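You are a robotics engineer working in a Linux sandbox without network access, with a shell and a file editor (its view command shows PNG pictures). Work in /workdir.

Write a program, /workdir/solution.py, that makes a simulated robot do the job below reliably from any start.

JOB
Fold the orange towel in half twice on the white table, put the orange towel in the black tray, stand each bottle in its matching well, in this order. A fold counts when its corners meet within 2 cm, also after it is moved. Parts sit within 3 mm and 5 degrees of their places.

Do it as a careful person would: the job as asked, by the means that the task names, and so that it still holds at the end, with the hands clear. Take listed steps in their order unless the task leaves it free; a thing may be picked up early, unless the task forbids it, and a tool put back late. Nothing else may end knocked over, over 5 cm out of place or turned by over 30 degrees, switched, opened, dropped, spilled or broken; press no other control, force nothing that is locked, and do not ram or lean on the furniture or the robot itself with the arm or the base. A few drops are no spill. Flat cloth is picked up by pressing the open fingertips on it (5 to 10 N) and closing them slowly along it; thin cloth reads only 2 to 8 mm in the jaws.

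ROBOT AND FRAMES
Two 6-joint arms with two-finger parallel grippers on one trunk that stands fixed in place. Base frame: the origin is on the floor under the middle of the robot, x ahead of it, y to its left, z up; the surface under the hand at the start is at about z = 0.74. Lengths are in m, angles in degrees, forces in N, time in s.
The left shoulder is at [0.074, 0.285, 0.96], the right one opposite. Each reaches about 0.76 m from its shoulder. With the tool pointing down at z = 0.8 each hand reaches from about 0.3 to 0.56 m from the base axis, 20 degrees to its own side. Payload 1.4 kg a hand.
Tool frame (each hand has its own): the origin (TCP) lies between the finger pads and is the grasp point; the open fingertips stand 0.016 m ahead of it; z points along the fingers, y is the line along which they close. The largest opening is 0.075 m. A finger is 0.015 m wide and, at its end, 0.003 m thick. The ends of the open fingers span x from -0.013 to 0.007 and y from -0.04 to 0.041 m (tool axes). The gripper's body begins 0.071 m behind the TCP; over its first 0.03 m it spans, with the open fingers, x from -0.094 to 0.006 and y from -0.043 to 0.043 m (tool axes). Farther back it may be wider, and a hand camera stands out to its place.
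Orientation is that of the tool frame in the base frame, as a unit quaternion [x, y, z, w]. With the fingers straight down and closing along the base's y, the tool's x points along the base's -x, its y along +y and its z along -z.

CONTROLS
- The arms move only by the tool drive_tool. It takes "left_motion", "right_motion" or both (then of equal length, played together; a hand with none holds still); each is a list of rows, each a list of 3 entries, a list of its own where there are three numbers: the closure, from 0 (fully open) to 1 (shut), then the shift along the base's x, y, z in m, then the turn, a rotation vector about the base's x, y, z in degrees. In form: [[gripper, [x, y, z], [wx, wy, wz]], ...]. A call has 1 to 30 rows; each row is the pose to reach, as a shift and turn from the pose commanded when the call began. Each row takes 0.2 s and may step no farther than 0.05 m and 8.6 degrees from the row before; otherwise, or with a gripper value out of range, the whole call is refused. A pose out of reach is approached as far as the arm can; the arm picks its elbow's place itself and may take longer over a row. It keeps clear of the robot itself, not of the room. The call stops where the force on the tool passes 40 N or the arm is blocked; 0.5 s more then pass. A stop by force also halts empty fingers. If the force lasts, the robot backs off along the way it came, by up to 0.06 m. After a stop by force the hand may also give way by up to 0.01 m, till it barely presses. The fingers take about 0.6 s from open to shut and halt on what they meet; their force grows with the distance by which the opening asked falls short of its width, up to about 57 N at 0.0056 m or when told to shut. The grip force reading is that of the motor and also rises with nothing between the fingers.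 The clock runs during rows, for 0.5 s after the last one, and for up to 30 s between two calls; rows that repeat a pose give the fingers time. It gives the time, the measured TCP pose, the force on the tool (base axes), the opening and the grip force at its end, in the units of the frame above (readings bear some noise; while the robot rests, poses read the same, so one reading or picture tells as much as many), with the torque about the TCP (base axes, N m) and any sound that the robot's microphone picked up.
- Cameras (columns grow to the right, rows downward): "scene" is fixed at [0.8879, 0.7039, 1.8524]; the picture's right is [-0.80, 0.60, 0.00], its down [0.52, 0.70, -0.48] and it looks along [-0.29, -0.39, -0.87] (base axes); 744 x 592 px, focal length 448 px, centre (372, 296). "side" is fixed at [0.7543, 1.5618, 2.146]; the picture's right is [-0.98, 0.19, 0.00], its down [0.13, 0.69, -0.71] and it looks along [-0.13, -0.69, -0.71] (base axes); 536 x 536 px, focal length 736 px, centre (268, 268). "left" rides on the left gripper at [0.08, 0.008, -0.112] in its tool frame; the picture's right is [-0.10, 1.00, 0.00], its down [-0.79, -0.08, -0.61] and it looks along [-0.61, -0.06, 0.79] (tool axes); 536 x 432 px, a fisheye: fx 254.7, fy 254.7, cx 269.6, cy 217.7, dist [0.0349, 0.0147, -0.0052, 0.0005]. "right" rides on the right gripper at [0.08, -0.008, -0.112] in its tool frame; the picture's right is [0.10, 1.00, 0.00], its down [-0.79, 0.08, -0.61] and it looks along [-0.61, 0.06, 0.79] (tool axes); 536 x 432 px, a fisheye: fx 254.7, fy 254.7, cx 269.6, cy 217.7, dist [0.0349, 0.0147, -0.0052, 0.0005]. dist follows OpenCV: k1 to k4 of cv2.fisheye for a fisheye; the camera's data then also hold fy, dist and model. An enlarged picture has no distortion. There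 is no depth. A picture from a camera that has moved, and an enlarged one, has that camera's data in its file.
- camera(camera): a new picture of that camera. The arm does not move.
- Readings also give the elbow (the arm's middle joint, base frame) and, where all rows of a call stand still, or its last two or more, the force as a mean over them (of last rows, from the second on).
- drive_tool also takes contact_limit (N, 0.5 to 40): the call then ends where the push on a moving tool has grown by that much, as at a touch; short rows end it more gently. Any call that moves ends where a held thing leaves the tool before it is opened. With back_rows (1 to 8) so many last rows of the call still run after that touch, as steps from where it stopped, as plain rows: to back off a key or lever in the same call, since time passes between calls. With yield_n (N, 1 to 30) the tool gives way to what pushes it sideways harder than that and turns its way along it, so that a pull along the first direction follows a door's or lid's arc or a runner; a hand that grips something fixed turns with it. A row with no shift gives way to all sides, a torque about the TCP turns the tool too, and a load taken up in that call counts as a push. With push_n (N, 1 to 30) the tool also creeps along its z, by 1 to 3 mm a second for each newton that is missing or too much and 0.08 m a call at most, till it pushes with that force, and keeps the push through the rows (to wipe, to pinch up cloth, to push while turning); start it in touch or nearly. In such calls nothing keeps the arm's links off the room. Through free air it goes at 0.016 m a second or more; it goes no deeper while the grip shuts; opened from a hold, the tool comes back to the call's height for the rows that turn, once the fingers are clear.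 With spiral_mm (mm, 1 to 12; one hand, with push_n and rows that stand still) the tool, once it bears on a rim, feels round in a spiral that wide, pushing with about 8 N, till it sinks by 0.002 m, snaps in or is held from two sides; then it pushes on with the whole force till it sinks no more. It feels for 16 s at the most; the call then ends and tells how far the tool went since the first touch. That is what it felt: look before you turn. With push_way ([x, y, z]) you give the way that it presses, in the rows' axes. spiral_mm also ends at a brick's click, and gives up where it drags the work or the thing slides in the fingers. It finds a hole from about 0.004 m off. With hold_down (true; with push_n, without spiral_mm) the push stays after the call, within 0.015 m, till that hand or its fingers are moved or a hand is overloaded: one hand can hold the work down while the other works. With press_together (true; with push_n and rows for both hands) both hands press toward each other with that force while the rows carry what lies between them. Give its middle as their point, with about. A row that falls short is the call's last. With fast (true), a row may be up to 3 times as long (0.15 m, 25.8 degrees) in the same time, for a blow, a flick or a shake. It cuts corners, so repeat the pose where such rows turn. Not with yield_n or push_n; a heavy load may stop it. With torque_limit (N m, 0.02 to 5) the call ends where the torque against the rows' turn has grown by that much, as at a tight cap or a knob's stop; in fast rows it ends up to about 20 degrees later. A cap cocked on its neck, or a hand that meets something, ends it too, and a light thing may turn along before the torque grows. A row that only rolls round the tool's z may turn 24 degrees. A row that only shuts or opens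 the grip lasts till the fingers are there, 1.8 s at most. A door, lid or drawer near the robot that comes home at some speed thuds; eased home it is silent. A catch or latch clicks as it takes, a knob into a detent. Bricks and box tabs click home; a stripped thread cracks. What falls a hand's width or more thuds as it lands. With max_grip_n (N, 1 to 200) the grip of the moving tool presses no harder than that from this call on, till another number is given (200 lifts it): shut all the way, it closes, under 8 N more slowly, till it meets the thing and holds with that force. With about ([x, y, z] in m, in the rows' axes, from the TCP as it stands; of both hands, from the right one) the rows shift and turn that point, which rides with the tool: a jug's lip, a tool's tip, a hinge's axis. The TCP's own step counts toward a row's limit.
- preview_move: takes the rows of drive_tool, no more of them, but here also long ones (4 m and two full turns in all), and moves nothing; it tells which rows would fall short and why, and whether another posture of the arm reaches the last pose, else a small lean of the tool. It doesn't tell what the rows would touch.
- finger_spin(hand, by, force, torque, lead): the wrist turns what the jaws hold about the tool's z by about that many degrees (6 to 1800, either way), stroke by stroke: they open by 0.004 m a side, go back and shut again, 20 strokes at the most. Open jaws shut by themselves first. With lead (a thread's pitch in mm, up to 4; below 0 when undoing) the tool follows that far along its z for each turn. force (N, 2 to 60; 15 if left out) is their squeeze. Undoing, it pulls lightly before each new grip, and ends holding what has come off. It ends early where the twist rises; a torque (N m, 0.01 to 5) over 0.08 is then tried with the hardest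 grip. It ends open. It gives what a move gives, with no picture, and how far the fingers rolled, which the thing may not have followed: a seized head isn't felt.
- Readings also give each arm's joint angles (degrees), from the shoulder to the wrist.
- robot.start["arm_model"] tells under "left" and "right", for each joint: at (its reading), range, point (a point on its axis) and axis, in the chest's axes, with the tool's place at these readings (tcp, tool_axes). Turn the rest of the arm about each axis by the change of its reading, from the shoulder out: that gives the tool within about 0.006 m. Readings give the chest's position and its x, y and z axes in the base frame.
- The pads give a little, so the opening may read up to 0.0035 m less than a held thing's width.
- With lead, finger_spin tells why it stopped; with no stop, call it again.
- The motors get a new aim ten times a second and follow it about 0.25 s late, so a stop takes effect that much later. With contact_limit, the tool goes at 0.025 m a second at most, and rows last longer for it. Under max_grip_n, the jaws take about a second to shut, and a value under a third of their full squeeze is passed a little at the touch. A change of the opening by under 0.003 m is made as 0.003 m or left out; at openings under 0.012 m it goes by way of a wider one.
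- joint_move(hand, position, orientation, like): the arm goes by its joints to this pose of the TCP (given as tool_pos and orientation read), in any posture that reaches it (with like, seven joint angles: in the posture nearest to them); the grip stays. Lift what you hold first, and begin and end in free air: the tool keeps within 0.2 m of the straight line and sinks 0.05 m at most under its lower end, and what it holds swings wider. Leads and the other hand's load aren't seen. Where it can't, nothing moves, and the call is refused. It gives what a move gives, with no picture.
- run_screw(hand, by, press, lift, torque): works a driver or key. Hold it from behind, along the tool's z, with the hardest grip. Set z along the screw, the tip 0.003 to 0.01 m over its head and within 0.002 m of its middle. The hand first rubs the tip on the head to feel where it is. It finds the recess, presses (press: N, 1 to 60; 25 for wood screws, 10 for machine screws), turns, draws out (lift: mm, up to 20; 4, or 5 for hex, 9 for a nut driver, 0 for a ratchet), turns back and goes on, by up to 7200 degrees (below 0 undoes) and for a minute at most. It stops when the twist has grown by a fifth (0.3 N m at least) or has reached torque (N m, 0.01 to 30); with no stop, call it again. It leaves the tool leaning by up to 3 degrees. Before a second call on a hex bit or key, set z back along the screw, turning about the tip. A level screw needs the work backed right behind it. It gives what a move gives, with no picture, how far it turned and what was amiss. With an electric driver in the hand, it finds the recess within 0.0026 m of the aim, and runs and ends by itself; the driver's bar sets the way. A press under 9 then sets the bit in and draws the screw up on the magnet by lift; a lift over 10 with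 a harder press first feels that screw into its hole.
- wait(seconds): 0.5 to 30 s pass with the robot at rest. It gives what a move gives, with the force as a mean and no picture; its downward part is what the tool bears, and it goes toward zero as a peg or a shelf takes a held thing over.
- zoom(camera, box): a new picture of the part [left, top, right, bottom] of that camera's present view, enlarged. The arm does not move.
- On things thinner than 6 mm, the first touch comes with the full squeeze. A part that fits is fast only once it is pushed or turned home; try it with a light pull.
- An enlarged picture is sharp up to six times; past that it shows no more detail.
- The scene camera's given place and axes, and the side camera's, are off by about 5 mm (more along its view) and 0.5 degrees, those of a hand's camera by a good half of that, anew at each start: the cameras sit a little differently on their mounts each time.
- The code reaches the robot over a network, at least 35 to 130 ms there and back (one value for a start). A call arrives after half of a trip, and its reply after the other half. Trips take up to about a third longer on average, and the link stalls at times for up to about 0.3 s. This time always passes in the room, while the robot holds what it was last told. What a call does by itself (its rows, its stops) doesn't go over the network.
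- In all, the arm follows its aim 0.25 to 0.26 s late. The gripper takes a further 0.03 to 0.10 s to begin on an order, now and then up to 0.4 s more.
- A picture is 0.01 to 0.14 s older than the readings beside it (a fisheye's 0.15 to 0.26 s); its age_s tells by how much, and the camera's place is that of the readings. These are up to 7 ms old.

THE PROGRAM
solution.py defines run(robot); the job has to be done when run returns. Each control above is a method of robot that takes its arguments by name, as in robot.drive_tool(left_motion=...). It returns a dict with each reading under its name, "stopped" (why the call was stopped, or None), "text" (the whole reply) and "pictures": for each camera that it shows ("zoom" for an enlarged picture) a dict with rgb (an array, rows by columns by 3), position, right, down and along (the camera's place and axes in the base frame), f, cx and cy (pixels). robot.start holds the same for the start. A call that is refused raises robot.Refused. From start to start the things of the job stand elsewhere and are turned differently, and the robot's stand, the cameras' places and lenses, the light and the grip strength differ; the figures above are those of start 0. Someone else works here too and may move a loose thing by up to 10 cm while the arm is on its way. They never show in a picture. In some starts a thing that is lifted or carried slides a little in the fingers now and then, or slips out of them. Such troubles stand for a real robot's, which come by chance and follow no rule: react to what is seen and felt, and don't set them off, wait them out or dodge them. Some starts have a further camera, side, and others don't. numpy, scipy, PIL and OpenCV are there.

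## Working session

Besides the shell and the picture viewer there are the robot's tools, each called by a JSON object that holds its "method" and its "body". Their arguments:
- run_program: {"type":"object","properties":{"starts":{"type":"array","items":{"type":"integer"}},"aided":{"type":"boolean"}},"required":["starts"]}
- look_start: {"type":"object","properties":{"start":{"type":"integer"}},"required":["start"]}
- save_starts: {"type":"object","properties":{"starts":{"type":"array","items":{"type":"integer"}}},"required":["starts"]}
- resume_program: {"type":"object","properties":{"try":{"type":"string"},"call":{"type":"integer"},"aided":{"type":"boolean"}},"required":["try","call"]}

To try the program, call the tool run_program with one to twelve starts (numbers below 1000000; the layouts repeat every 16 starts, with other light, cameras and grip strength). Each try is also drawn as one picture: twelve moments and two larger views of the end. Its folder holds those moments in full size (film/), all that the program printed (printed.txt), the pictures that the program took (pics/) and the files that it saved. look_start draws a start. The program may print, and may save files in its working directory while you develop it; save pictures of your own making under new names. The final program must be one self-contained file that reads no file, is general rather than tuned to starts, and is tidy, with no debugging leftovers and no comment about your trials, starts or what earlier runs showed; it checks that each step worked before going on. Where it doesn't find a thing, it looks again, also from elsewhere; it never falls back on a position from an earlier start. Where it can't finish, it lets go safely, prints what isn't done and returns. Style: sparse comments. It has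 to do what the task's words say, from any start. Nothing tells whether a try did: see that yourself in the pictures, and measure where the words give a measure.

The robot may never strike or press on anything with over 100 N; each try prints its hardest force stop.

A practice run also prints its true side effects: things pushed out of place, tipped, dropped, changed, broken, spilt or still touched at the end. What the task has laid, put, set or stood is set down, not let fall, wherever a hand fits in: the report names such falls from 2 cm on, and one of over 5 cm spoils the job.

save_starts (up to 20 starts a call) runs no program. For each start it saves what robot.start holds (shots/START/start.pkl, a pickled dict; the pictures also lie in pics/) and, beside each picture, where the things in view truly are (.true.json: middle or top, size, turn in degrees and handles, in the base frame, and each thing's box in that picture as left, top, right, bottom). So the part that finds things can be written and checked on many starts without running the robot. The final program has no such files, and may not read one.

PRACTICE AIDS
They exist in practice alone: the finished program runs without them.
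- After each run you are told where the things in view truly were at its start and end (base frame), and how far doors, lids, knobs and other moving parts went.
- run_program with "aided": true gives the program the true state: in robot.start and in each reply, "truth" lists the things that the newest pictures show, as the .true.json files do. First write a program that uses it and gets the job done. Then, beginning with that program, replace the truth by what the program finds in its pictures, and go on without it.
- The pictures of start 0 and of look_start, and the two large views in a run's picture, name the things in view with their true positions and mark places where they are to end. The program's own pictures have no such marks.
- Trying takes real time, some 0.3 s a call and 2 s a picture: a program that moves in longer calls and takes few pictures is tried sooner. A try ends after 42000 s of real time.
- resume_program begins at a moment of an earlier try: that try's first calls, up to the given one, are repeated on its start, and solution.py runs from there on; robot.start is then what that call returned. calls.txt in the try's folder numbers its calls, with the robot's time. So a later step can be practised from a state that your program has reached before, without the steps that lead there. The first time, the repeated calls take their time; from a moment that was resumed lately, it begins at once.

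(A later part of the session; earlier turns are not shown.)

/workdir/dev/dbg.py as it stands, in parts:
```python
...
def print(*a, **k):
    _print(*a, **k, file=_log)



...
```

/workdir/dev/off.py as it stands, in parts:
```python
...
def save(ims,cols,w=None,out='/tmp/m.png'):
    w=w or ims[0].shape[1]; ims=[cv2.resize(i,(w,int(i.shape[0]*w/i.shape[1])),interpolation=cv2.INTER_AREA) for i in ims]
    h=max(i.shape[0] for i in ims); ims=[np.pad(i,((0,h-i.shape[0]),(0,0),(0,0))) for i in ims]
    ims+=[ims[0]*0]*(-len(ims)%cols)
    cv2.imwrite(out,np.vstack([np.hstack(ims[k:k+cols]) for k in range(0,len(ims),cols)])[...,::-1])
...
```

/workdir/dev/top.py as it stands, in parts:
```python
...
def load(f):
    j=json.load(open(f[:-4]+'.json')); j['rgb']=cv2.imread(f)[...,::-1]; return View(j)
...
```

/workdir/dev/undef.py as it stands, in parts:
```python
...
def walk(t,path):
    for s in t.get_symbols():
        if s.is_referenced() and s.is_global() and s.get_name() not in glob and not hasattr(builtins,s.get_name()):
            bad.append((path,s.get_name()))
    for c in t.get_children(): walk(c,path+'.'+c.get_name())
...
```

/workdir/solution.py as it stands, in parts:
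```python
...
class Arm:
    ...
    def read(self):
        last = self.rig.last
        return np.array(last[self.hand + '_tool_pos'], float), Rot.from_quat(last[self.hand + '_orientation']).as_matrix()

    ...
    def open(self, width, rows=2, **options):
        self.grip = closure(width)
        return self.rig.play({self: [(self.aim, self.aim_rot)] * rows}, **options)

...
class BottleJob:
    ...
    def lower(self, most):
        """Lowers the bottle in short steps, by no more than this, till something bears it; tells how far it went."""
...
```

{"method": "run_program", "body": {"starts": [492,493,494,495,497,498,499,500,504,505,506,507]}}

```text
start 492: the program ran to its end; ended at 729 s after 479 calls; force stops 0; side effects: none; picture: runs/201_start492/film.png
truly, at the start (base frame, m): orange towel middle [0.568, 0.34, 0.758], its own corners [[0.517, 0.393, 0.743], [0.452, 0.284, 0.743], [0.734, 0.286, 0.746], [0.581, 0.444, 0.743]], 36% lying open; white table top [0.65, 0.115, 0.74], turned -90.0 degrees; black tray top [0.47, -0.108, 0.744], turned -90.0 degrees; glaze bottle middle [0.397, -0.325, 0.795], turned 175.0 degrees; polish bottle middle [0.549, -0.28, 0.795], turned -102.0 degrees; sealant bottle middle [0.729, -0.203, 0.79], turned 67.0 degrees; compound bottle middle [0.321, -0.295, 0.79], turned -160.0 degrees; wax bottle middle [0.527, -0.355, 0.785], turned 179.0 degrees; black tray middle [0.47, -0.075, 0.755], turned -90.0 degrees
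truly, at the end (base frame, m): orange towel middle [0.471, -0.108, 0.757], its own corners [[0.4, -0.015, 0.759], [0.396, -0.016, 0.753], [0.393, -0.017, 0.747], [0.39, -0.024, 0.764]], 26% lying open; white table top [0.65, 0.115, 0.74], turned -90.0 degrees; black tray top [0.47, -0.108, 0.744], turned -90.0 degrees; glaze bottle middle [0.579, 0.045, 0.799], turned 164.0 degrees; polish bottle middle [0.525, 0.045, 0.799], turned -92.0 degrees; sealant bottle middle [0.471, 0.045, 0.794], turned 57.0 degrees; compound bottle middle [0.417, 0.044, 0.794], turned -160.0 degrees; wax bottle middle [0.363, 0.045, 0.789], turned -141.0 degrees
Done.

start 493: the program ran to its end; ended at 672 s after 454 calls; force stops 0; side effects: none; picture: runs/201_start493/film.png
truly, at the start (base frame, m): orange towel middle [0.463, 0.168, 0.761], its own corners [[0.446, 0.237, 0.743], [0.363, 0.152, 0.743], [0.596, 0.103, 0.743], [0.467, 0.261, 0.757]], 29% lying open; white table top [0.65, 0.015, 0.74], turned -90.0 degrees; black tray top [0.47, -0.208, 0.744], turned -90.0 degrees; glaze bottle middle [0.339, -0.383, 0.795], turned 102.0 degrees; polish bottle middle [0.507, -0.378, 0.795], turned -86.0 degrees; sealant bottle middle [0.317, -0.462, 0.79], turned 25.0 degrees; compound bottle middle [0.4, -0.479, 0.79], turned -57.0 degrees; wax bottle middle [0.639, -0.391, 0.785], turned -43.0 degrees; black tray middle [0.47, -0.175, 0.755], turned -90.0 degrees
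truly, at the end (base frame, m): orange towel middle [0.48, -0.213, 0.757], its own corners [[0.414, -0.108, 0.758], [0.41, -0.12, 0.753], [0.412, -0.12, 0.747], [0.409, -0.12, 0.77]], 25% lying open; white table top [0.65, 0.015, 0.74], turned -90.0 degrees; black tray top [0.47, -0.208, 0.744], turned -90.0 degrees; glaze bottle middle [0.579, -0.056, 0.799], turned 142.0 degrees; polish bottle middle [0.525, -0.055, 0.799], turned -66.0 degrees; sealant bottle middle [0.47, -0.056, 0.794], turned 54.0 degrees; compound bottle middle [0.415, -0.056, 0.794], turned -37.0 degrees; wax bottle middle [0.363, -0.056, 0.789], turned -22.0 degrees; black tray middle [0.47, -0.175, 0.755], turned -90.0 degrees
Done.

start 494: the program ran to its end; ended at 960 s after 669 calls; force stops 0; side effects: none; picture: runs/201_start494/film.png
truly, at the start (base frame, m): orange towel middle [0.505, 0.301, 0.761], its own corners [[0.462, 0.36, 0.743], [0.394, 0.252, 0.743], [0.676, 0.253, 0.745], [0.519, 0.42, 0.744]], 30% lying open; white table top [0.65, 0.115, 0.74], turned -90.0 degrees; black tray top [0.47, -0.108, 0.744], turned -90.0 degrees; glaze bottle middle [0.437, -0.388, 0.795], turned -154.0 degrees; polish bottle middle [0.514, -0.387, 0.795], turned -126.0 degrees; sealant bottle middle [0.534, -0.306, 0.79], turned -42.0 degrees; compound bottle middle [0.339, -0.334, 0.79], turned 60.0 degrees; wax bottle middle [0.788, -0.207, 0.785], turned 98.0 degrees; black tray middle [0.47, -0.075, 0.755], turned -90.0 degrees; timing belt middle [0.53, -0.735, 0.751], turned 0.0 degrees
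truly, at the end (base frame, m): orange towel middle [0.476, -0.106, 0.757], its own corners [[0.401, -0.006, 0.758], [0.409, -0.009, 0.753], [0.408, -0.01, 0.747], [0.398, -0.022, 0.768]], 26% lying open; white table top [0.65, 0.115, 0.74], turned -90.0 degrees; black tray top [0.47, -0.108, 0.744], turned -90.0 degrees; glaze bottle middle [0.579, 0.044, 0.799], turned -124.0 degrees; polish bottle middle [0.525, 0.044, 0.799], turned -106.0 degrees; sealant bottle middle [0.471, 0.044, 0.794], turned -32.0 degrees; compound bottle middle [0.417, 0.046, 0.794], turned 80.0 degrees; wax bottle middle [0.363, 0.044, 0.789], turned 38.0 degrees
Done.

start 495: the program ran to its end; ended at 692 s after 453 calls; force stops 0; side effects: none; picture: runs/201_start495/film.png
truly, at the start (base frame, m): orange towel middle [0.442, 0.337, 0.759], its own corners [[0.43, 0.39, 0.743], [0.324, 0.319, 0.743], [0.594, 0.226, 0.747], [0.461, 0.445, 0.745]], 34% lying open; white table top [0.55, 0.115, 0.74], turned -90.0 degrees; black tray top [0.37, -0.108, 0.744], turned -90.0 degrees; glaze bottle middle [0.284, -0.402, 0.795], turned 40.0 degrees; polish bottle middle [0.578, -0.117, 0.795], turned 149.0 degrees; sealant bottle middle [0.736, -0.26, 0.79], turned 174.0 degrees; compound bottle middle [0.405, -0.394, 0.79], turned 57.0 degrees; wax bottle middle [0.394, -0.316, 0.785], turned 118.0 degrees; black tray middle [0.37, -0.075, 0.755], turned -90.0 degrees
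truly, at the end (base frame, m): orange towel middle [0.366, -0.094, 0.756], its own corners [[0.276, -0.006, 0.758], [0.277, -0.012, 0.752], [0.278, -0.02, 0.747], [0.28, -0.017, 0.771]], 26% lying open; white table top [0.55, 0.115, 0.74], turned -90.0 degrees; black tray top [0.37, -0.108, 0.744], turned -90.0 degrees; glaze bottle middle [0.478, 0.044, 0.799], turned 150.0 degrees; polish bottle middle [0.424, 0.044, 0.799], turned 137.0 degrees; sealant bottle middle [0.37, 0.044, 0.794], turned 145.0 degrees; compound bottle middle [0.315, 0.044, 0.794], turned 77.0 degrees; wax bottle middle [0.263, 0.044, 0.789], turned -172.0 degrees; timing belt middle [0.43, -0.735, 0.751], turned 0.0 degrees; black tray middle [0.37, -0.075, 0.755], turned -90.0 degrees
truly, parts that move: brown kit box lid flap turns from 90 (shut) to 0 (open) degrees: 0 at the start, 0 to 0 on the way, 0 at the end
Done.

start 497: the program ran to its end; ended at 837 s after 572 calls; force stops 0; side effects: none; picture: runs/201_start497/film.png
truly, at the start (base frame, m): orange towel middle [0.506, 0.284, 0.761], its own corners [[0.497, 0.341, 0.743], [0.38, 0.297, 0.743], [0.609, 0.182, 0.745], [0.541, 0.387, 0.744]], 31% lying open; white table top [0.6, 0.065, 0.74], turned -90.0 degrees; black tray top [0.42, -0.158, 0.744], turned -90.0 degrees; glaze bottle middle [0.331, -0.355, 0.795], turned 174.0 degrees; polish bottle middle [0.449, -0.423, 0.795], turned 26.0 degrees; sealant bottle middle [0.375, -0.418, 0.79], turned -113.0 degrees; compound bottle middle [0.449, -0.331, 0.79], turned 153.0 degrees; wax bottle middle [0.698, -0.322, 0.785], turned 121.0 degrees; black tray middle [0.42, -0.125, 0.755], turned -90.0 degrees
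truly, at the end (base frame, m): orange towel middle [0.422, -0.141, 0.756], its own corners [[0.346, -0.044, 0.759], [0.341, -0.05, 0.754], [0.348, -0.053, 0.748], [0.345, -0.058, 0.771]], 25% lying open; white table top [0.6, 0.065, 0.74], turned -90.0 degrees; black tray top [0.42, -0.158, 0.744], turned -90.0 degrees; glaze bottle middle [0.529, -0.006, 0.799], turned -116.0 degrees; polish bottle middle [0.475, -0.006, 0.799], turned 46.0 degrees; sealant bottle middle [0.419, -0.006, 0.794], turned -93.0 degrees; compound bottle middle [0.366, -0.006, 0.794], turned 143.0 degrees; wax bottle middle [0.313, -0.004, 0.789], turned 171.0 degrees; black tray middle [0.42, -0.125, 0.755], turned -90.0 degrees
Done.

start 498: the program ran to its end; ended at 765 s after 541 calls; force stops 0; side effects: none; picture: runs/201_start498/film.png
truly, at the start (base frame, m): orange towel middle [0.401, 0.299, 0.761], its own corners [[0.381, 0.376, 0.743], [0.305, 0.28, 0.743], [0.555, 0.202, 0.746], [0.42, 0.399, 0.753]], 31% lying open; white table top [0.5, 0.165, 0.74], turned -90.0 degrees; black tray top [0.32, -0.058, 0.744], turned -90.0 degrees; glaze bottle middle [0.23, -0.24, 0.795], turned -153.0 degrees; polish bottle middle [0.319, -0.304, 0.795], turned 35.0 degrees; sealant bottle middle [0.592, -0.2, 0.79], turned -62.0 degrees; compound bottle middle [0.459, -0.337, 0.79], turned 74.0 degrees; wax bottle middle [0.611, -0.043, 0.785], turned -3.0 degrees; black tray middle [0.32, -0.025, 0.755], turned -90.0 degrees
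truly, at the end (base frame, m): orange towel middle [0.321, -0.055, 0.756], its own corners [[0.251, 0.045, 0.761], [0.255, 0.045, 0.755], [0.256, 0.045, 0.749], [0.248, 0.031, 0.769]], 25% lying open; white table top [0.5, 0.165, 0.74], turned -90.0 degrees; black tray top [0.32, -0.058, 0.744], turned -90.0 degrees; glaze bottle middle [0.428, 0.094, 0.799], turned -13.0 degrees; polish bottle middle [0.374, 0.094, 0.799], turned 34.0 degrees; sealant bottle middle [0.319, 0.094, 0.794], turned -63.0 degrees; compound bottle middle [0.266, 0.094, 0.794], turned 125.0 degrees; wax bottle middle [0.213, 0.094, 0.789], turned 137.0 degrees; timing belt middle [0.38, -0.685, 0.751], turned 0.0 degrees
Done.

start 499: the program ran to its end; ended at 679 s after 434 calls; force stops 0; side effects: none; picture: runs/201_start499/film.png
truly, at the start (base frame, m): orange towel middle [0.486, 0.254, 0.76], its own corners [[0.396, 0.308, 0.743], [0.38, 0.19, 0.743], [0.67, 0.215, 0.745], [0.472, 0.356, 0.745]], 33% lying open; white table top [0.6, 0.065, 0.74], turned -90.0 degrees; black tray top [0.42, -0.158, 0.744], turned -90.0 degrees; glaze bottle middle [0.506, -0.456, 0.795], turned -60.0 degrees; polish bottle middle [0.4, -0.483, 0.795], turned 138.0 degrees; sealant bottle middle [0.682, -0.286, 0.79], turned 160.0 degrees; compound bottle middle [0.368, -0.352, 0.79], turned 158.0 degrees; wax bottle middle [0.59, -0.333, 0.785], turned 37.0 degrees; black tray middle [0.42, -0.125, 0.755], turned -90.0 degrees
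truly, at the end (base frame, m): orange towel middle [0.426, -0.144, 0.757], its own corners [[0.347, -0.063, 0.761], [0.348, -0.052, 0.754], [0.348, -0.052, 0.748], [0.348, -0.059, 0.769]], 26% lying open; white table top [0.6, 0.065, 0.74], turned -90.0 degrees; black tray top [0.42, -0.158, 0.744], turned -90.0 degrees; glaze bottle middle [0.529, -0.006, 0.799], turned -10.0 degrees; polish bottle middle [0.475, -0.006, 0.799], turned 178.0 degrees; sealant bottle middle [0.421, -0.005, 0.794], turned 180.0 degrees; compound bottle middle [0.366, -0.006, 0.794], turned 168.0 degrees; wax bottle middle [0.313, -0.005, 0.789], turned 87.0 degrees; black tray middle [0.42, -0.125, 0.755], turned -90.0 degrees
truly, parts that move: brown kit box lid flap turns from 90 (shut) to 0 (open) degrees: 0 at the start, 0 to 0 on the way, 0 at the end
Done.

start 500: the program ran to its end; ended at 855 s after 588 calls; force stops 1, the hardest at 40 N; side effects: none; picture: runs/201_start500/film.png
truly, at the start (base frame, m): orange towel middle [0.543, 0.241, 0.76], its own corners [[0.516, 0.29, 0.743], [0.416, 0.228, 0.743], [0.679, 0.142, 0.745], [0.58, 0.362, 0.744]], 34% lying open; white table top [0.65, 0.015, 0.74], turned -90.0 degrees; black tray top [0.47, -0.208, 0.744], turned -90.0 degrees; glaze bottle middle [0.37, -0.38, 0.795], turned -150.0 degrees; polish bottle middle [0.534, -0.501, 0.795], turned -34.0 degrees; sealant bottle middle [0.709, -0.353, 0.79], turned -66.0 degrees; compound bottle middle [0.383, -0.514, 0.79], turned -171.0 degrees; wax bottle middle [0.491, -0.424, 0.785], turned 53.0 degrees; black tray middle [0.47, -0.175, 0.755], turned -90.0 degrees; timing belt middle [0.53, -0.835, 0.751], turned 0.0 degrees
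truly, at the end (base frame, m): orange towel middle [0.475, -0.207, 0.757], its own corners [[0.4, -0.111, 0.759], [0.397, -0.115, 0.753], [0.396, -0.116, 0.747], [0.402, -0.126, 0.773]], 25% lying open; white table top [0.65, 0.015, 0.74], turned -90.0 degrees; black tray top [0.47, -0.208, 0.744], turned -90.0 degrees; glaze bottle middle [0.579, -0.056, 0.799], turned -112.0 degrees; polish bottle middle [0.523, -0.056, 0.799], turned -12.0 degrees; sealant bottle middle [0.469, -0.056, 0.794], turned -65.0 degrees; compound bottle middle [0.415, -0.056, 0.794], turned -131.0 degrees; wax bottle middle [0.362, -0.056, 0.789], turned 83.0 degrees; black tray middle [0.47, -0.175, 0.755], turned -90.0 degrees
truly, parts that move: brown kit box lid flap turns from 90 (shut) to 0 (open) degrees: 0 at the start, 0 to 0 on the way, 0 at the end
Done.

start 504: the program ran to its end; ended at 702 s after 450 calls; force stops 0; side effects: none; picture: runs/201_start504/film.png
truly, at the start (base frame, m): orange towel middle [0.514, 0.331, 0.757], its own corners [[0.42, 0.381, 0.743], [0.425, 0.267, 0.743], [0.696, 0.282, 0.746], [0.507, 0.446, 0.744]], 37% lying open; white table top [0.6, 0.165, 0.74], turned -90.0 degrees; black tray top [0.42, -0.058, 0.744], turned -90.0 degrees; glaze bottle middle [0.317, -0.303, 0.795], turned -42.0 degrees; polish bottle middle [0.559, -0.305, 0.795], turned 73.0 degrees; sealant bottle middle [0.497, -0.231, 0.79], turned 166.0 degrees; compound bottle middle [0.666, -0.306, 0.79], turned -68.0 degrees; wax bottle middle [0.35, -0.231, 0.785], turned 157.0 degrees; black tray middle [0.42, -0.025, 0.755], turned -90.0 degrees; timing belt middle [0.48, -0.685, 0.751], turned 0.0 degrees
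truly, at the end (base frame, m): orange towel middle [0.421, -0.063, 0.757], its own corners [[0.352, 0.036, 0.761], [0.35, 0.033, 0.755], [0.347, 0.03, 0.75], [0.347, 0.022, 0.77]], 25% lying open; white table top [0.6, 0.165, 0.74], turned -90.0 degrees; black tray top [0.42, -0.058, 0.744], turned -90.0 degrees; glaze bottle middle [0.529, 0.095, 0.799], turned -62.0 degrees; polish bottle middle [0.475, 0.095, 0.799], turned 83.0 degrees; sealant bottle middle [0.419, 0.094, 0.794], turned 156.0 degrees; compound bottle middle [0.367, 0.096, 0.794], turned -48.0 degrees; wax bottle middle [0.313, 0.094, 0.789], turned 147.0 degrees; timing belt middle [0.48, -0.685, 0.751], turned 0.0 degrees
Done.

start 505: the program ran to its end; ended at 719 s after 498 calls; force stops 0; side effects: none; picture: runs/201_start505/film.png
truly, at the start (base frame, m): orange towel middle [0.547, 0.208, 0.759], its own corners [[0.536, 0.275, 0.744], [0.444, 0.196, 0.743], [0.683, 0.078, 0.745], [0.569, 0.313, 0.745]], 33% lying open; white table top [0.65, 0.015, 0.74], turned -90.0 degrees; black tray top [0.47, -0.208, 0.744], turned -90.0 degrees; glaze bottle middle [0.366, -0.401, 0.795], turned -32.0 degrees; polish bottle middle [0.578, -0.475, 0.795], turned -21.0 degrees; sealant bottle middle [0.5, -0.46, 0.79], turned -180.0 degrees; compound bottle middle [0.461, -0.383, 0.79], turned -35.0 degrees; wax bottle middle [0.689, -0.463, 0.785], turned 178.0 degrees; black tray middle [0.47, -0.175, 0.755], turned -90.0 degrees
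truly, at the end (base frame, m): orange towel middle [0.469, -0.193, 0.756], its own corners [[0.388, -0.1, 0.759], [0.387, -0.106, 0.753], [0.385, -0.11, 0.747], [0.386, -0.114, 0.771]], 26% lying open; white table top [0.65, 0.015, 0.74], turned -90.0 degrees; black tray top [0.47, -0.208, 0.744], turned -90.0 degrees; glaze bottle middle [0.58, -0.056, 0.799], turned 8.0 degrees; polish bottle middle [0.525, -0.056, 0.799], turned -31.0 degrees; sealant bottle middle [0.47, -0.056, 0.794], turned -160.0 degrees; compound bottle middle [0.416, -0.055, 0.794], turned -25.0 degrees; wax bottle middle [0.363, -0.056, 0.789], turned -151.0 degrees; black tray middle [0.47, -0.175, 0.755], turned -90.0 degrees
Done.

start 506: the program ran to its end; ended at 971 s after 693 calls; force stops 0; side effects: none; picture: runs/201_start506/film.png
truly, at the start (base frame, m): orange towel middle [0.391, 0.441, 0.758], its own corners [[0.297, 0.494, 0.743], [0.282, 0.376, 0.743], [0.572, 0.387, 0.745], [0.384, 0.566, 0.743]], 36% lying open; white table top [0.5, 0.165, 0.74], turned -90.0 degrees; black tray top [0.32, -0.058, 0.744], turned -90.0 degrees; glaze bottle middle [0.537, -0.105, 0.795], turned 32.0 degrees; polish bottle middle [0.228, -0.286, 0.795], turned -157.0 degrees; sealant bottle middle [0.314, -0.278, 0.79], turned -179.0 degrees; compound bottle middle [0.374, -0.335, 0.79], turned 69.0 degrees; wax bottle middle [0.691, -0.154, 0.785], turned -141.0 degrees; black tray middle [0.32, -0.025, 0.755], turned -90.0 degrees
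truly, at the end (base frame, m): orange towel middle [0.322, -0.056, 0.756], its own corners [[0.251, 0.041, 0.761], [0.251, 0.041, 0.755], [0.245, 0.04, 0.751], [0.249, 0.031, 0.766]], 26% lying open; white table top [0.5, 0.165, 0.74], turned -90.0 degrees; black tray top [0.319, -0.054, 0.744], turned -90.0 degrees; glaze bottle middle [0.429, 0.1, 0.799], turned 61.0 degrees; polish bottle middle [0.374, 0.1, 0.799], turned -61.0 degrees; sealant bottle middle [0.32, 0.098, 0.794], turned -176.0 degrees; compound bottle middle [0.266, 0.099, 0.794], turned 98.0 degrees; wax bottle middle [0.213, 0.1, 0.789], turned 5.0 degrees; timing belt middle [0.38, -0.685, 0.751], turned 0.0 degrees
truly, parts that move: brown kit box lid flap turns from 90 (shut) to 0 (open) degrees: 0 at the start, 0 to 0 on the way, 0 at the end
Done.

start 507: the program ran to its end; ended at 606 s after 407 calls; force stops 0; side effects: none; picture: runs/201_start507/film.png
truly, at the start (base frame, m): orange towel middle [0.482, 0.33, 0.759], its own corners [[0.441, 0.406, 0.744], [0.368, 0.296, 0.743], [0.646, 0.242, 0.745], [0.479, 0.433, 0.747]], 32% lying open; white table top [0.65, 0.115, 0.74], turned -90.0 degrees; black tray top [0.47, -0.108, 0.744], turned -90.0 degrees; glaze bottle middle [0.496, -0.403, 0.795], turned -163.0 degrees; polish bottle middle [0.49, -0.294, 0.795], turned -110.0 degrees; sealant bottle middle [0.338, -0.301, 0.79], turned 148.0 degrees; compound bottle middle [0.413, -0.314, 0.79], turned 54.0 degrees; wax bottle middle [0.42, -0.432, 0.785], turned 91.0 degrees; black tray middle [0.47, -0.075, 0.755], turned -90.0 degrees
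truly, at the end (base frame, m): orange towel middle [0.476, -0.112, 0.757], its own corners [[0.413, -0.009, 0.758], [0.406, -0.015, 0.756], [0.406, -0.015, 0.75], [0.414, -0.022, 0.77]], 25% lying open; white table top [0.65, 0.115, 0.74], turned -90.0 degrees; black tray top [0.47, -0.108, 0.744], turned -90.0 degrees; glaze bottle middle [0.579, 0.044, 0.799], turned -123.0 degrees; polish bottle middle [0.525, 0.044, 0.799], turned -139.0 degrees; sealant bottle middle [0.471, 0.045, 0.794], turned 138.0 degrees; compound bottle middle [0.415, 0.044, 0.794], turned 64.0 degrees; wax bottle middle [0.362, 0.044, 0.789], turned 111.0 degrees
truly, parts that move: brown kit box lid flap turns from 90 (shut) to 0 (open) degrees: 0 at the start, 0 to 0 on the way, 0 at the end
Done.
```

```bash
cd /workdir && cmp solution.py dev/final_195.py && cmp solution.py runs/201_start507/solution.py && echo "solution.py = tested file"
grep -n "WELL_PITCH.*=\|WELL_ROW.*=" solution.py | head -3
python3 - <<'E'
import numpy as np, itertools, importlib.util, sys
sys.dont_write_bytecode=True
s=importlib.util.spec_from_file_location('s','solution.py'); m=importlib.util.module_from_spec(s); s.loader.exec_module(m)
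R={
492:([[400,-15],[396,-16],[393,-17],[390,-24]],[470,-108],[[579,45],[525,45],[471,45],[417,44],[363,45]]),
493:([[414,-108],[410,-120],[412,-120],[409,-120]],[470,-208],[[579,-56],[525,-55],[470,-56],[415,-56],[363,-56]]),
494:([[401,-6],[409,-9],[408,-10],[398,-22]],[470,-108],[[579,44],[525,44],[471,44],[417,46],[363,44]]),
495:([[276,-6],[277,-12],[278,-20],[280,-17]],[370,-108],[[478,44],[424,44],[370,44],[315,44],[263,44]]),
497:([[346,-44],[341,-50],[348,-53],[345,-58]],[420,-158],[[529,-6],[475,-6],[419,-6],[366,-6],[313,-4]]),
498:([[251,45],[255,45],[256,45],[248,31]],[320,-58],[[428,94],[374,94],[319,94],[266,94],[213,94]]),
499:([[347,-63],[348,-52],[348,-52],[348,-59]],[420,-158],[[529,-6],[475,-6],[421,-5],[366,-6],[313,-5]]),
500:([[400,-111],[397,-115],[396,-116],[402,-126]],[470,-208],[[579,-56],[523,-56],[469,-56],[415,-56],[362,-56]]),
504:([[352,36],[350,33],[347,30],[347,22]],[420,-58],[[529,95],[475,95],[419,94],[367,96],[313,94]]),
505:([[388,-100],[387,-106],[385,-110],[386,-114]],[470,-208],[[580,-56],[525,-56],[470,-56],[416,-55],[363,-56]]),
506:([[251,41],[251,41],[245,40],[249,31]],[319,-54],[[429,100],[374,100],[320,98],[266,99],[213,100]]),
507:([[413,-9],[406,-15],[406,-15],[414,-22]],[470,-108],[[579,44],[525,44],[471,45],[415,44],[362,44]])}
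for k,(C,T,B) in R.items():
    C=np.array(C); W=np.array(T)+[0,33]+1000*np.array([[(2-i)*m.WELL_PITCH,m.WELL_ROW] for i in range(5)])
    print(k,'corners %.1f'%max(np.linalg.norm(a-b) for a,b in itertools.combinations(C,2)),'bottles %.1f'%np.linalg.norm(B-W,axis=1).max())
E
echo "-- leftovers"; grep -n -i "LOG(\|pickle\|imwrite\|[^._]open(\|TODO\|debug\|truth\|trial" solution.py; grep -n "^import\|^from\|print(\|#" solution.py
python3 - <<'E'
import ast,re,collections
src=open('/workdir/solution.py').read(); t=ast.parse(src); c=collections.Counter(re.findall(r'[A-Za-z_]\w*',src))
names={n.name for n in ast.walk(t) if isinstance(n,(ast.FunctionDef,ast.ClassDef))}|{n.id for n in ast.walk(t) if isinstance(n,ast.Name) and isinstance(n.ctx,ast.Store)}
print('used once:',[n for n in names if c[n]<2])
E
```

```text
solution.py = tested file
229:WELL_PITCH, WELL_ROW, BAY, BAY_HALF = 0.0536, 0.119, -0.033, np.array([0.134, 0.116])
492 corners 13.5 bottles 2.1
493 corners 13.0 bottles 1.8
494 corners 17.0 bottles 2.1
495 corners 14.1 bottles 1.4
497 corners 14.0 bottles 2.0
498 corners 16.1 bottles 1.0
499 corners 11.0 bottles 1.8
500 corners 15.1 bottles 1.8
504 corners 14.9 bottles 2.1
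505 corners 14.1 bottles 2.8
506 corners 10.2 bottles 3.4
507 corners 13.0 bottles 1.8
-- leftovers
186:        logs = np.log(self.rgb + 0.08)
650:    def open(self, width, rows=2, **options):
915:    light, sharp = np.log(view.rgb[..., 0] + 0.05), 0
1726:        todo = [colour for colour in self.bottles if colour not in self.seated]
1727:        starts = {colour: Stand(self, self.bottles[colour]) for colour in todo}
1728:        goals = {colour: Stand(self, self.home(colour), 45) for colour in todo}
1735:                others = standing + [(starts if name in left else goals)[name].bottle for name in todo if name != colour]
1742:        colour, direct = best(frozenset(todo))[1]
2:import contextlib
3:import copy
4:import functools
5:import itertools
6:import math
7:from collections import namedtuple
9:import cv2
10:import numpy as np
11:from scipy.optimize import least_squares
12:from scipy.spatial.transform import Rotation as Rot
2024:        print('Stopped:', setback)
2027:    print('Not done: ' + '; '.join(undone) if undone else 'Done.')
used once: []
```

View /workdir/runs/201_start500/film.png

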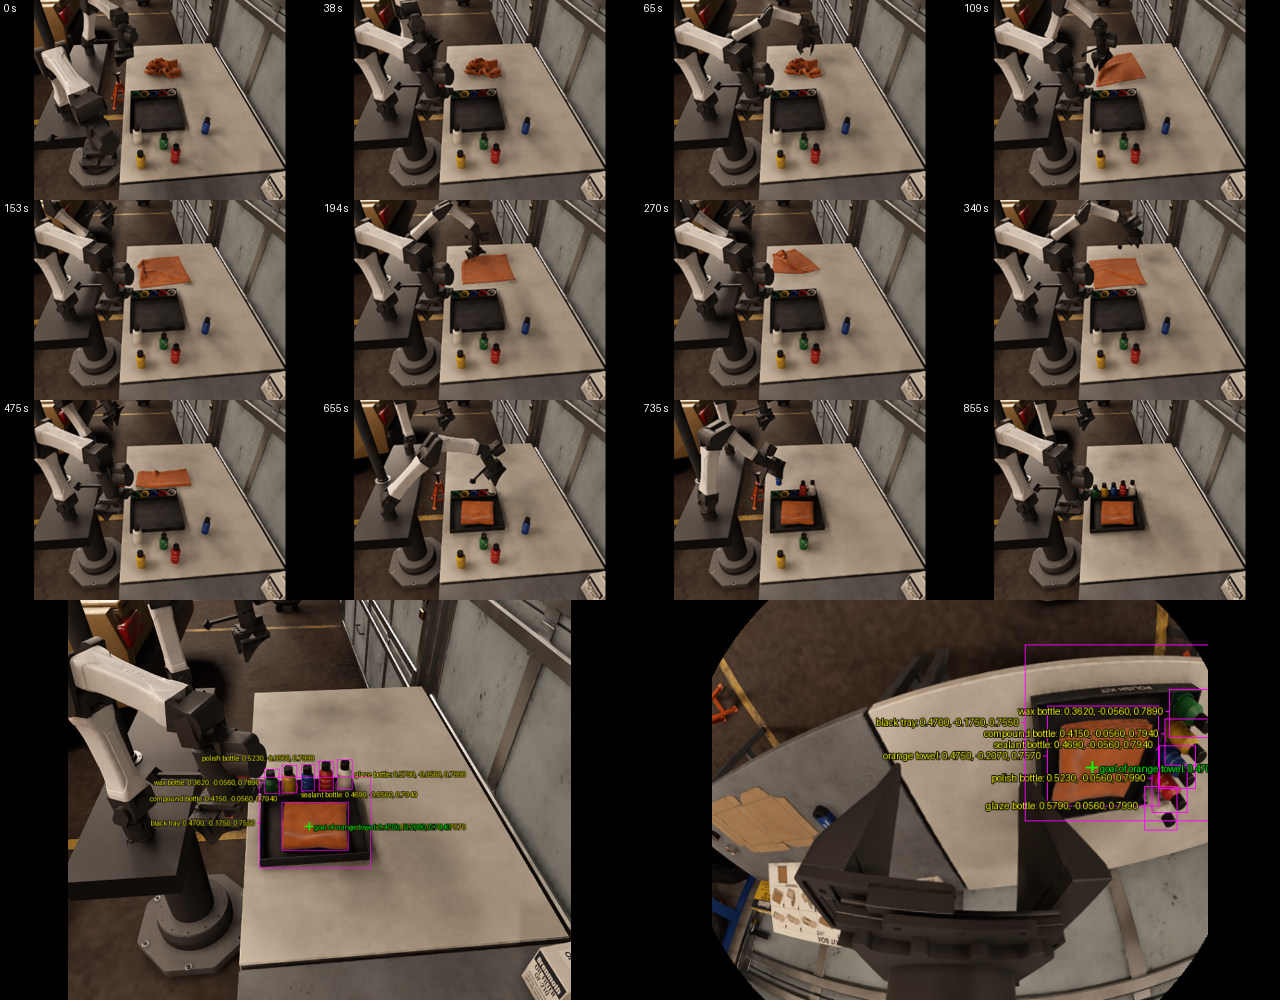

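```bash
cd /workdir && python3 - <<'E'
from PIL import Image, ImageDraw
S=[492,493,494,495,497,498,499,500,504,505,506,507]
import glob
M=Image.new('RGB',(4*400,3*322))
for k,s in enumerate(S):
    f=sorted(glob.glob(f'runs/201_start{s}/pics/*_right.png'),key=lambda p:int(p.split('/')[-1].split('_')[0]))[-1]
    im=Image.open(f).convert('RGB').crop((90,0,446,287)).resize((400,322),Image.LANCZOS); ImageDraw.Draw(im).text((3,3),str(s),fill=(0,255,255))
    M.paste(im,(k%4*400,k//4*322))
M.save('/tmp/m.png')
E
```

```text
(no output)
```

View /tmp/m.png

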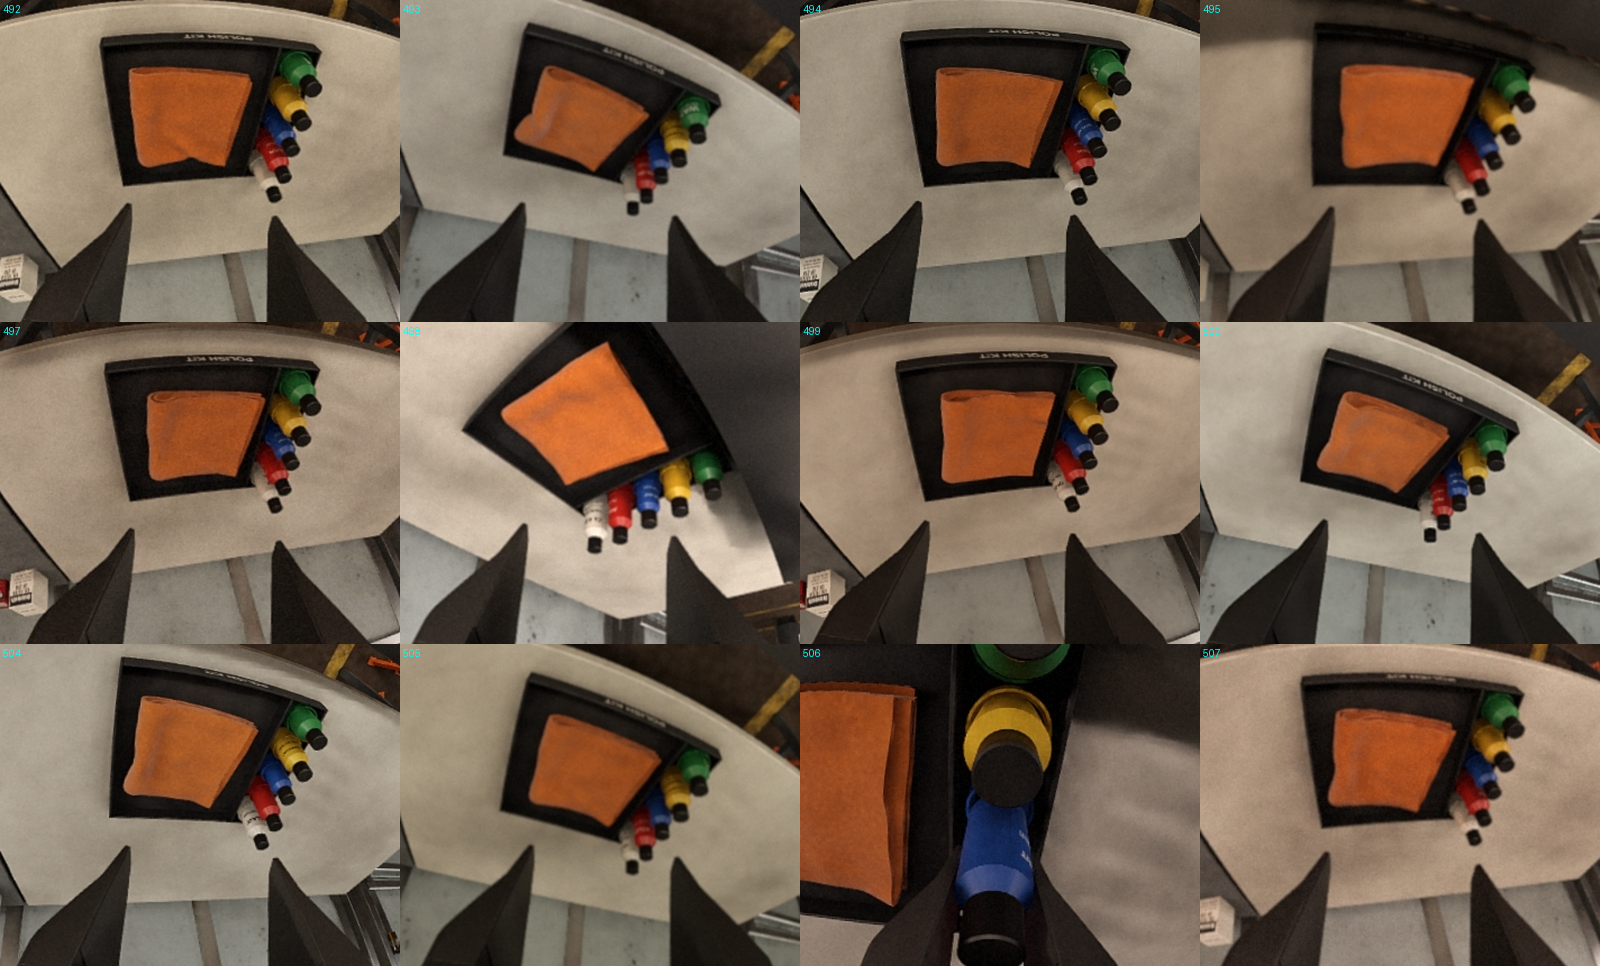

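View /workdir/runs/201_start506/film.png

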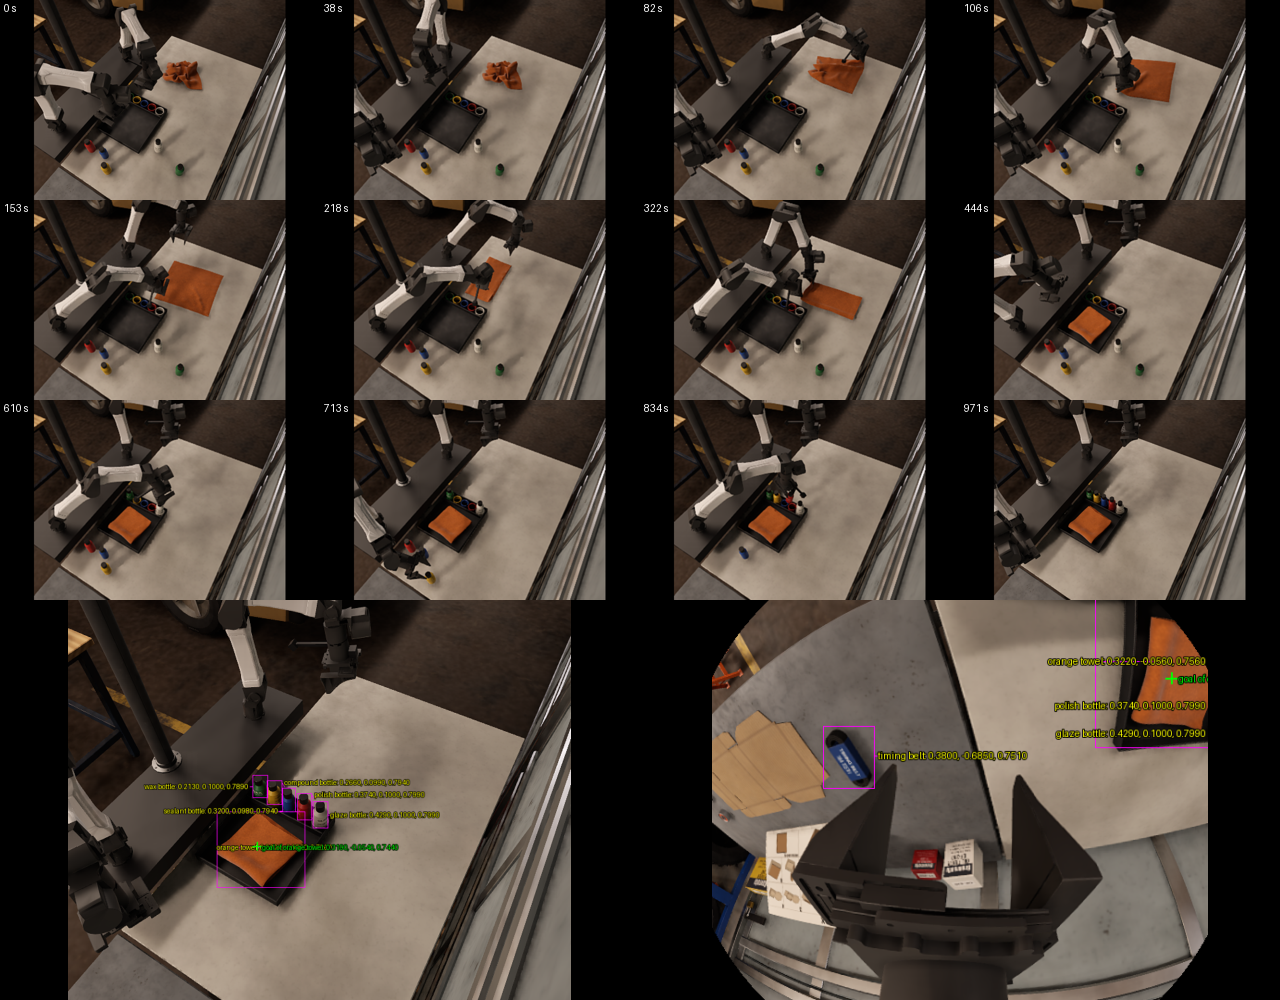

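```bash
cd /workdir && ls runs/201_start506/pics/*.png | wc -l; cat runs/201_start506/printed.txt; f=$(ls shots/*/pics/*scene*.true.json | head -1); python3 - "$f" <<'E'
import json,sys
d=json.load(open(sys.argv[1])); d=d if isinstance(d,list) else d.get('things',d)
for t in d:
    if 'tray' in str(t.get('name')) or 'well' in str(t).lower() or 'glaze' in str(t.get('name')): print(str(t)[:500])
E
sed -n 226,232p solution.py; rm -rf __pycache__
```

```text
166
Done.
{'name': 'black tray', 'top': [0.37, -0.158, 0.744], 'size': [0.232, 0.268], 'yaw': -90.0}
{'name': 'glaze bottle', 'centre': [0.266, -0.332, 0.795], 'size': [0.042, 0.042, 0.11], 'yaw': 4.0, 'tilt': 0, 'foot_top_z': [0.74, 0.85], 'box': [329, 120, 343, 153]}
{'name': 'black tray', 'centre': [0.37, -0.125, 0.755], 'size': [0.31, 0.28, 0.03], 'yaw': -90.0, 'tilt': 0, 'foot_top_z': [0.74, 0.77], 'box': [284, 147, 412, 252]}
SIZES = {'green': (0.021, 0.09), 'yellow': (0.020, 0.10), 'blue': (0.018, 0.10), 'red': (0.020, 0.11), 'white': (0.021, 0.11)}
CAP_RADIUS, CAP_HEIGHT, NECK = 0.0127, 0.022, 0.034
TRAY_HALF, RIM, WELL_DEPTH = np.array([0.14, 0.155]), 0.03, 0.026
WELL_PITCH, WELL_ROW, BAY, BAY_HALF = 0.0536, 0.119, -0.033, np.array([0.134, 0.116])
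SIDE = 0.357
```

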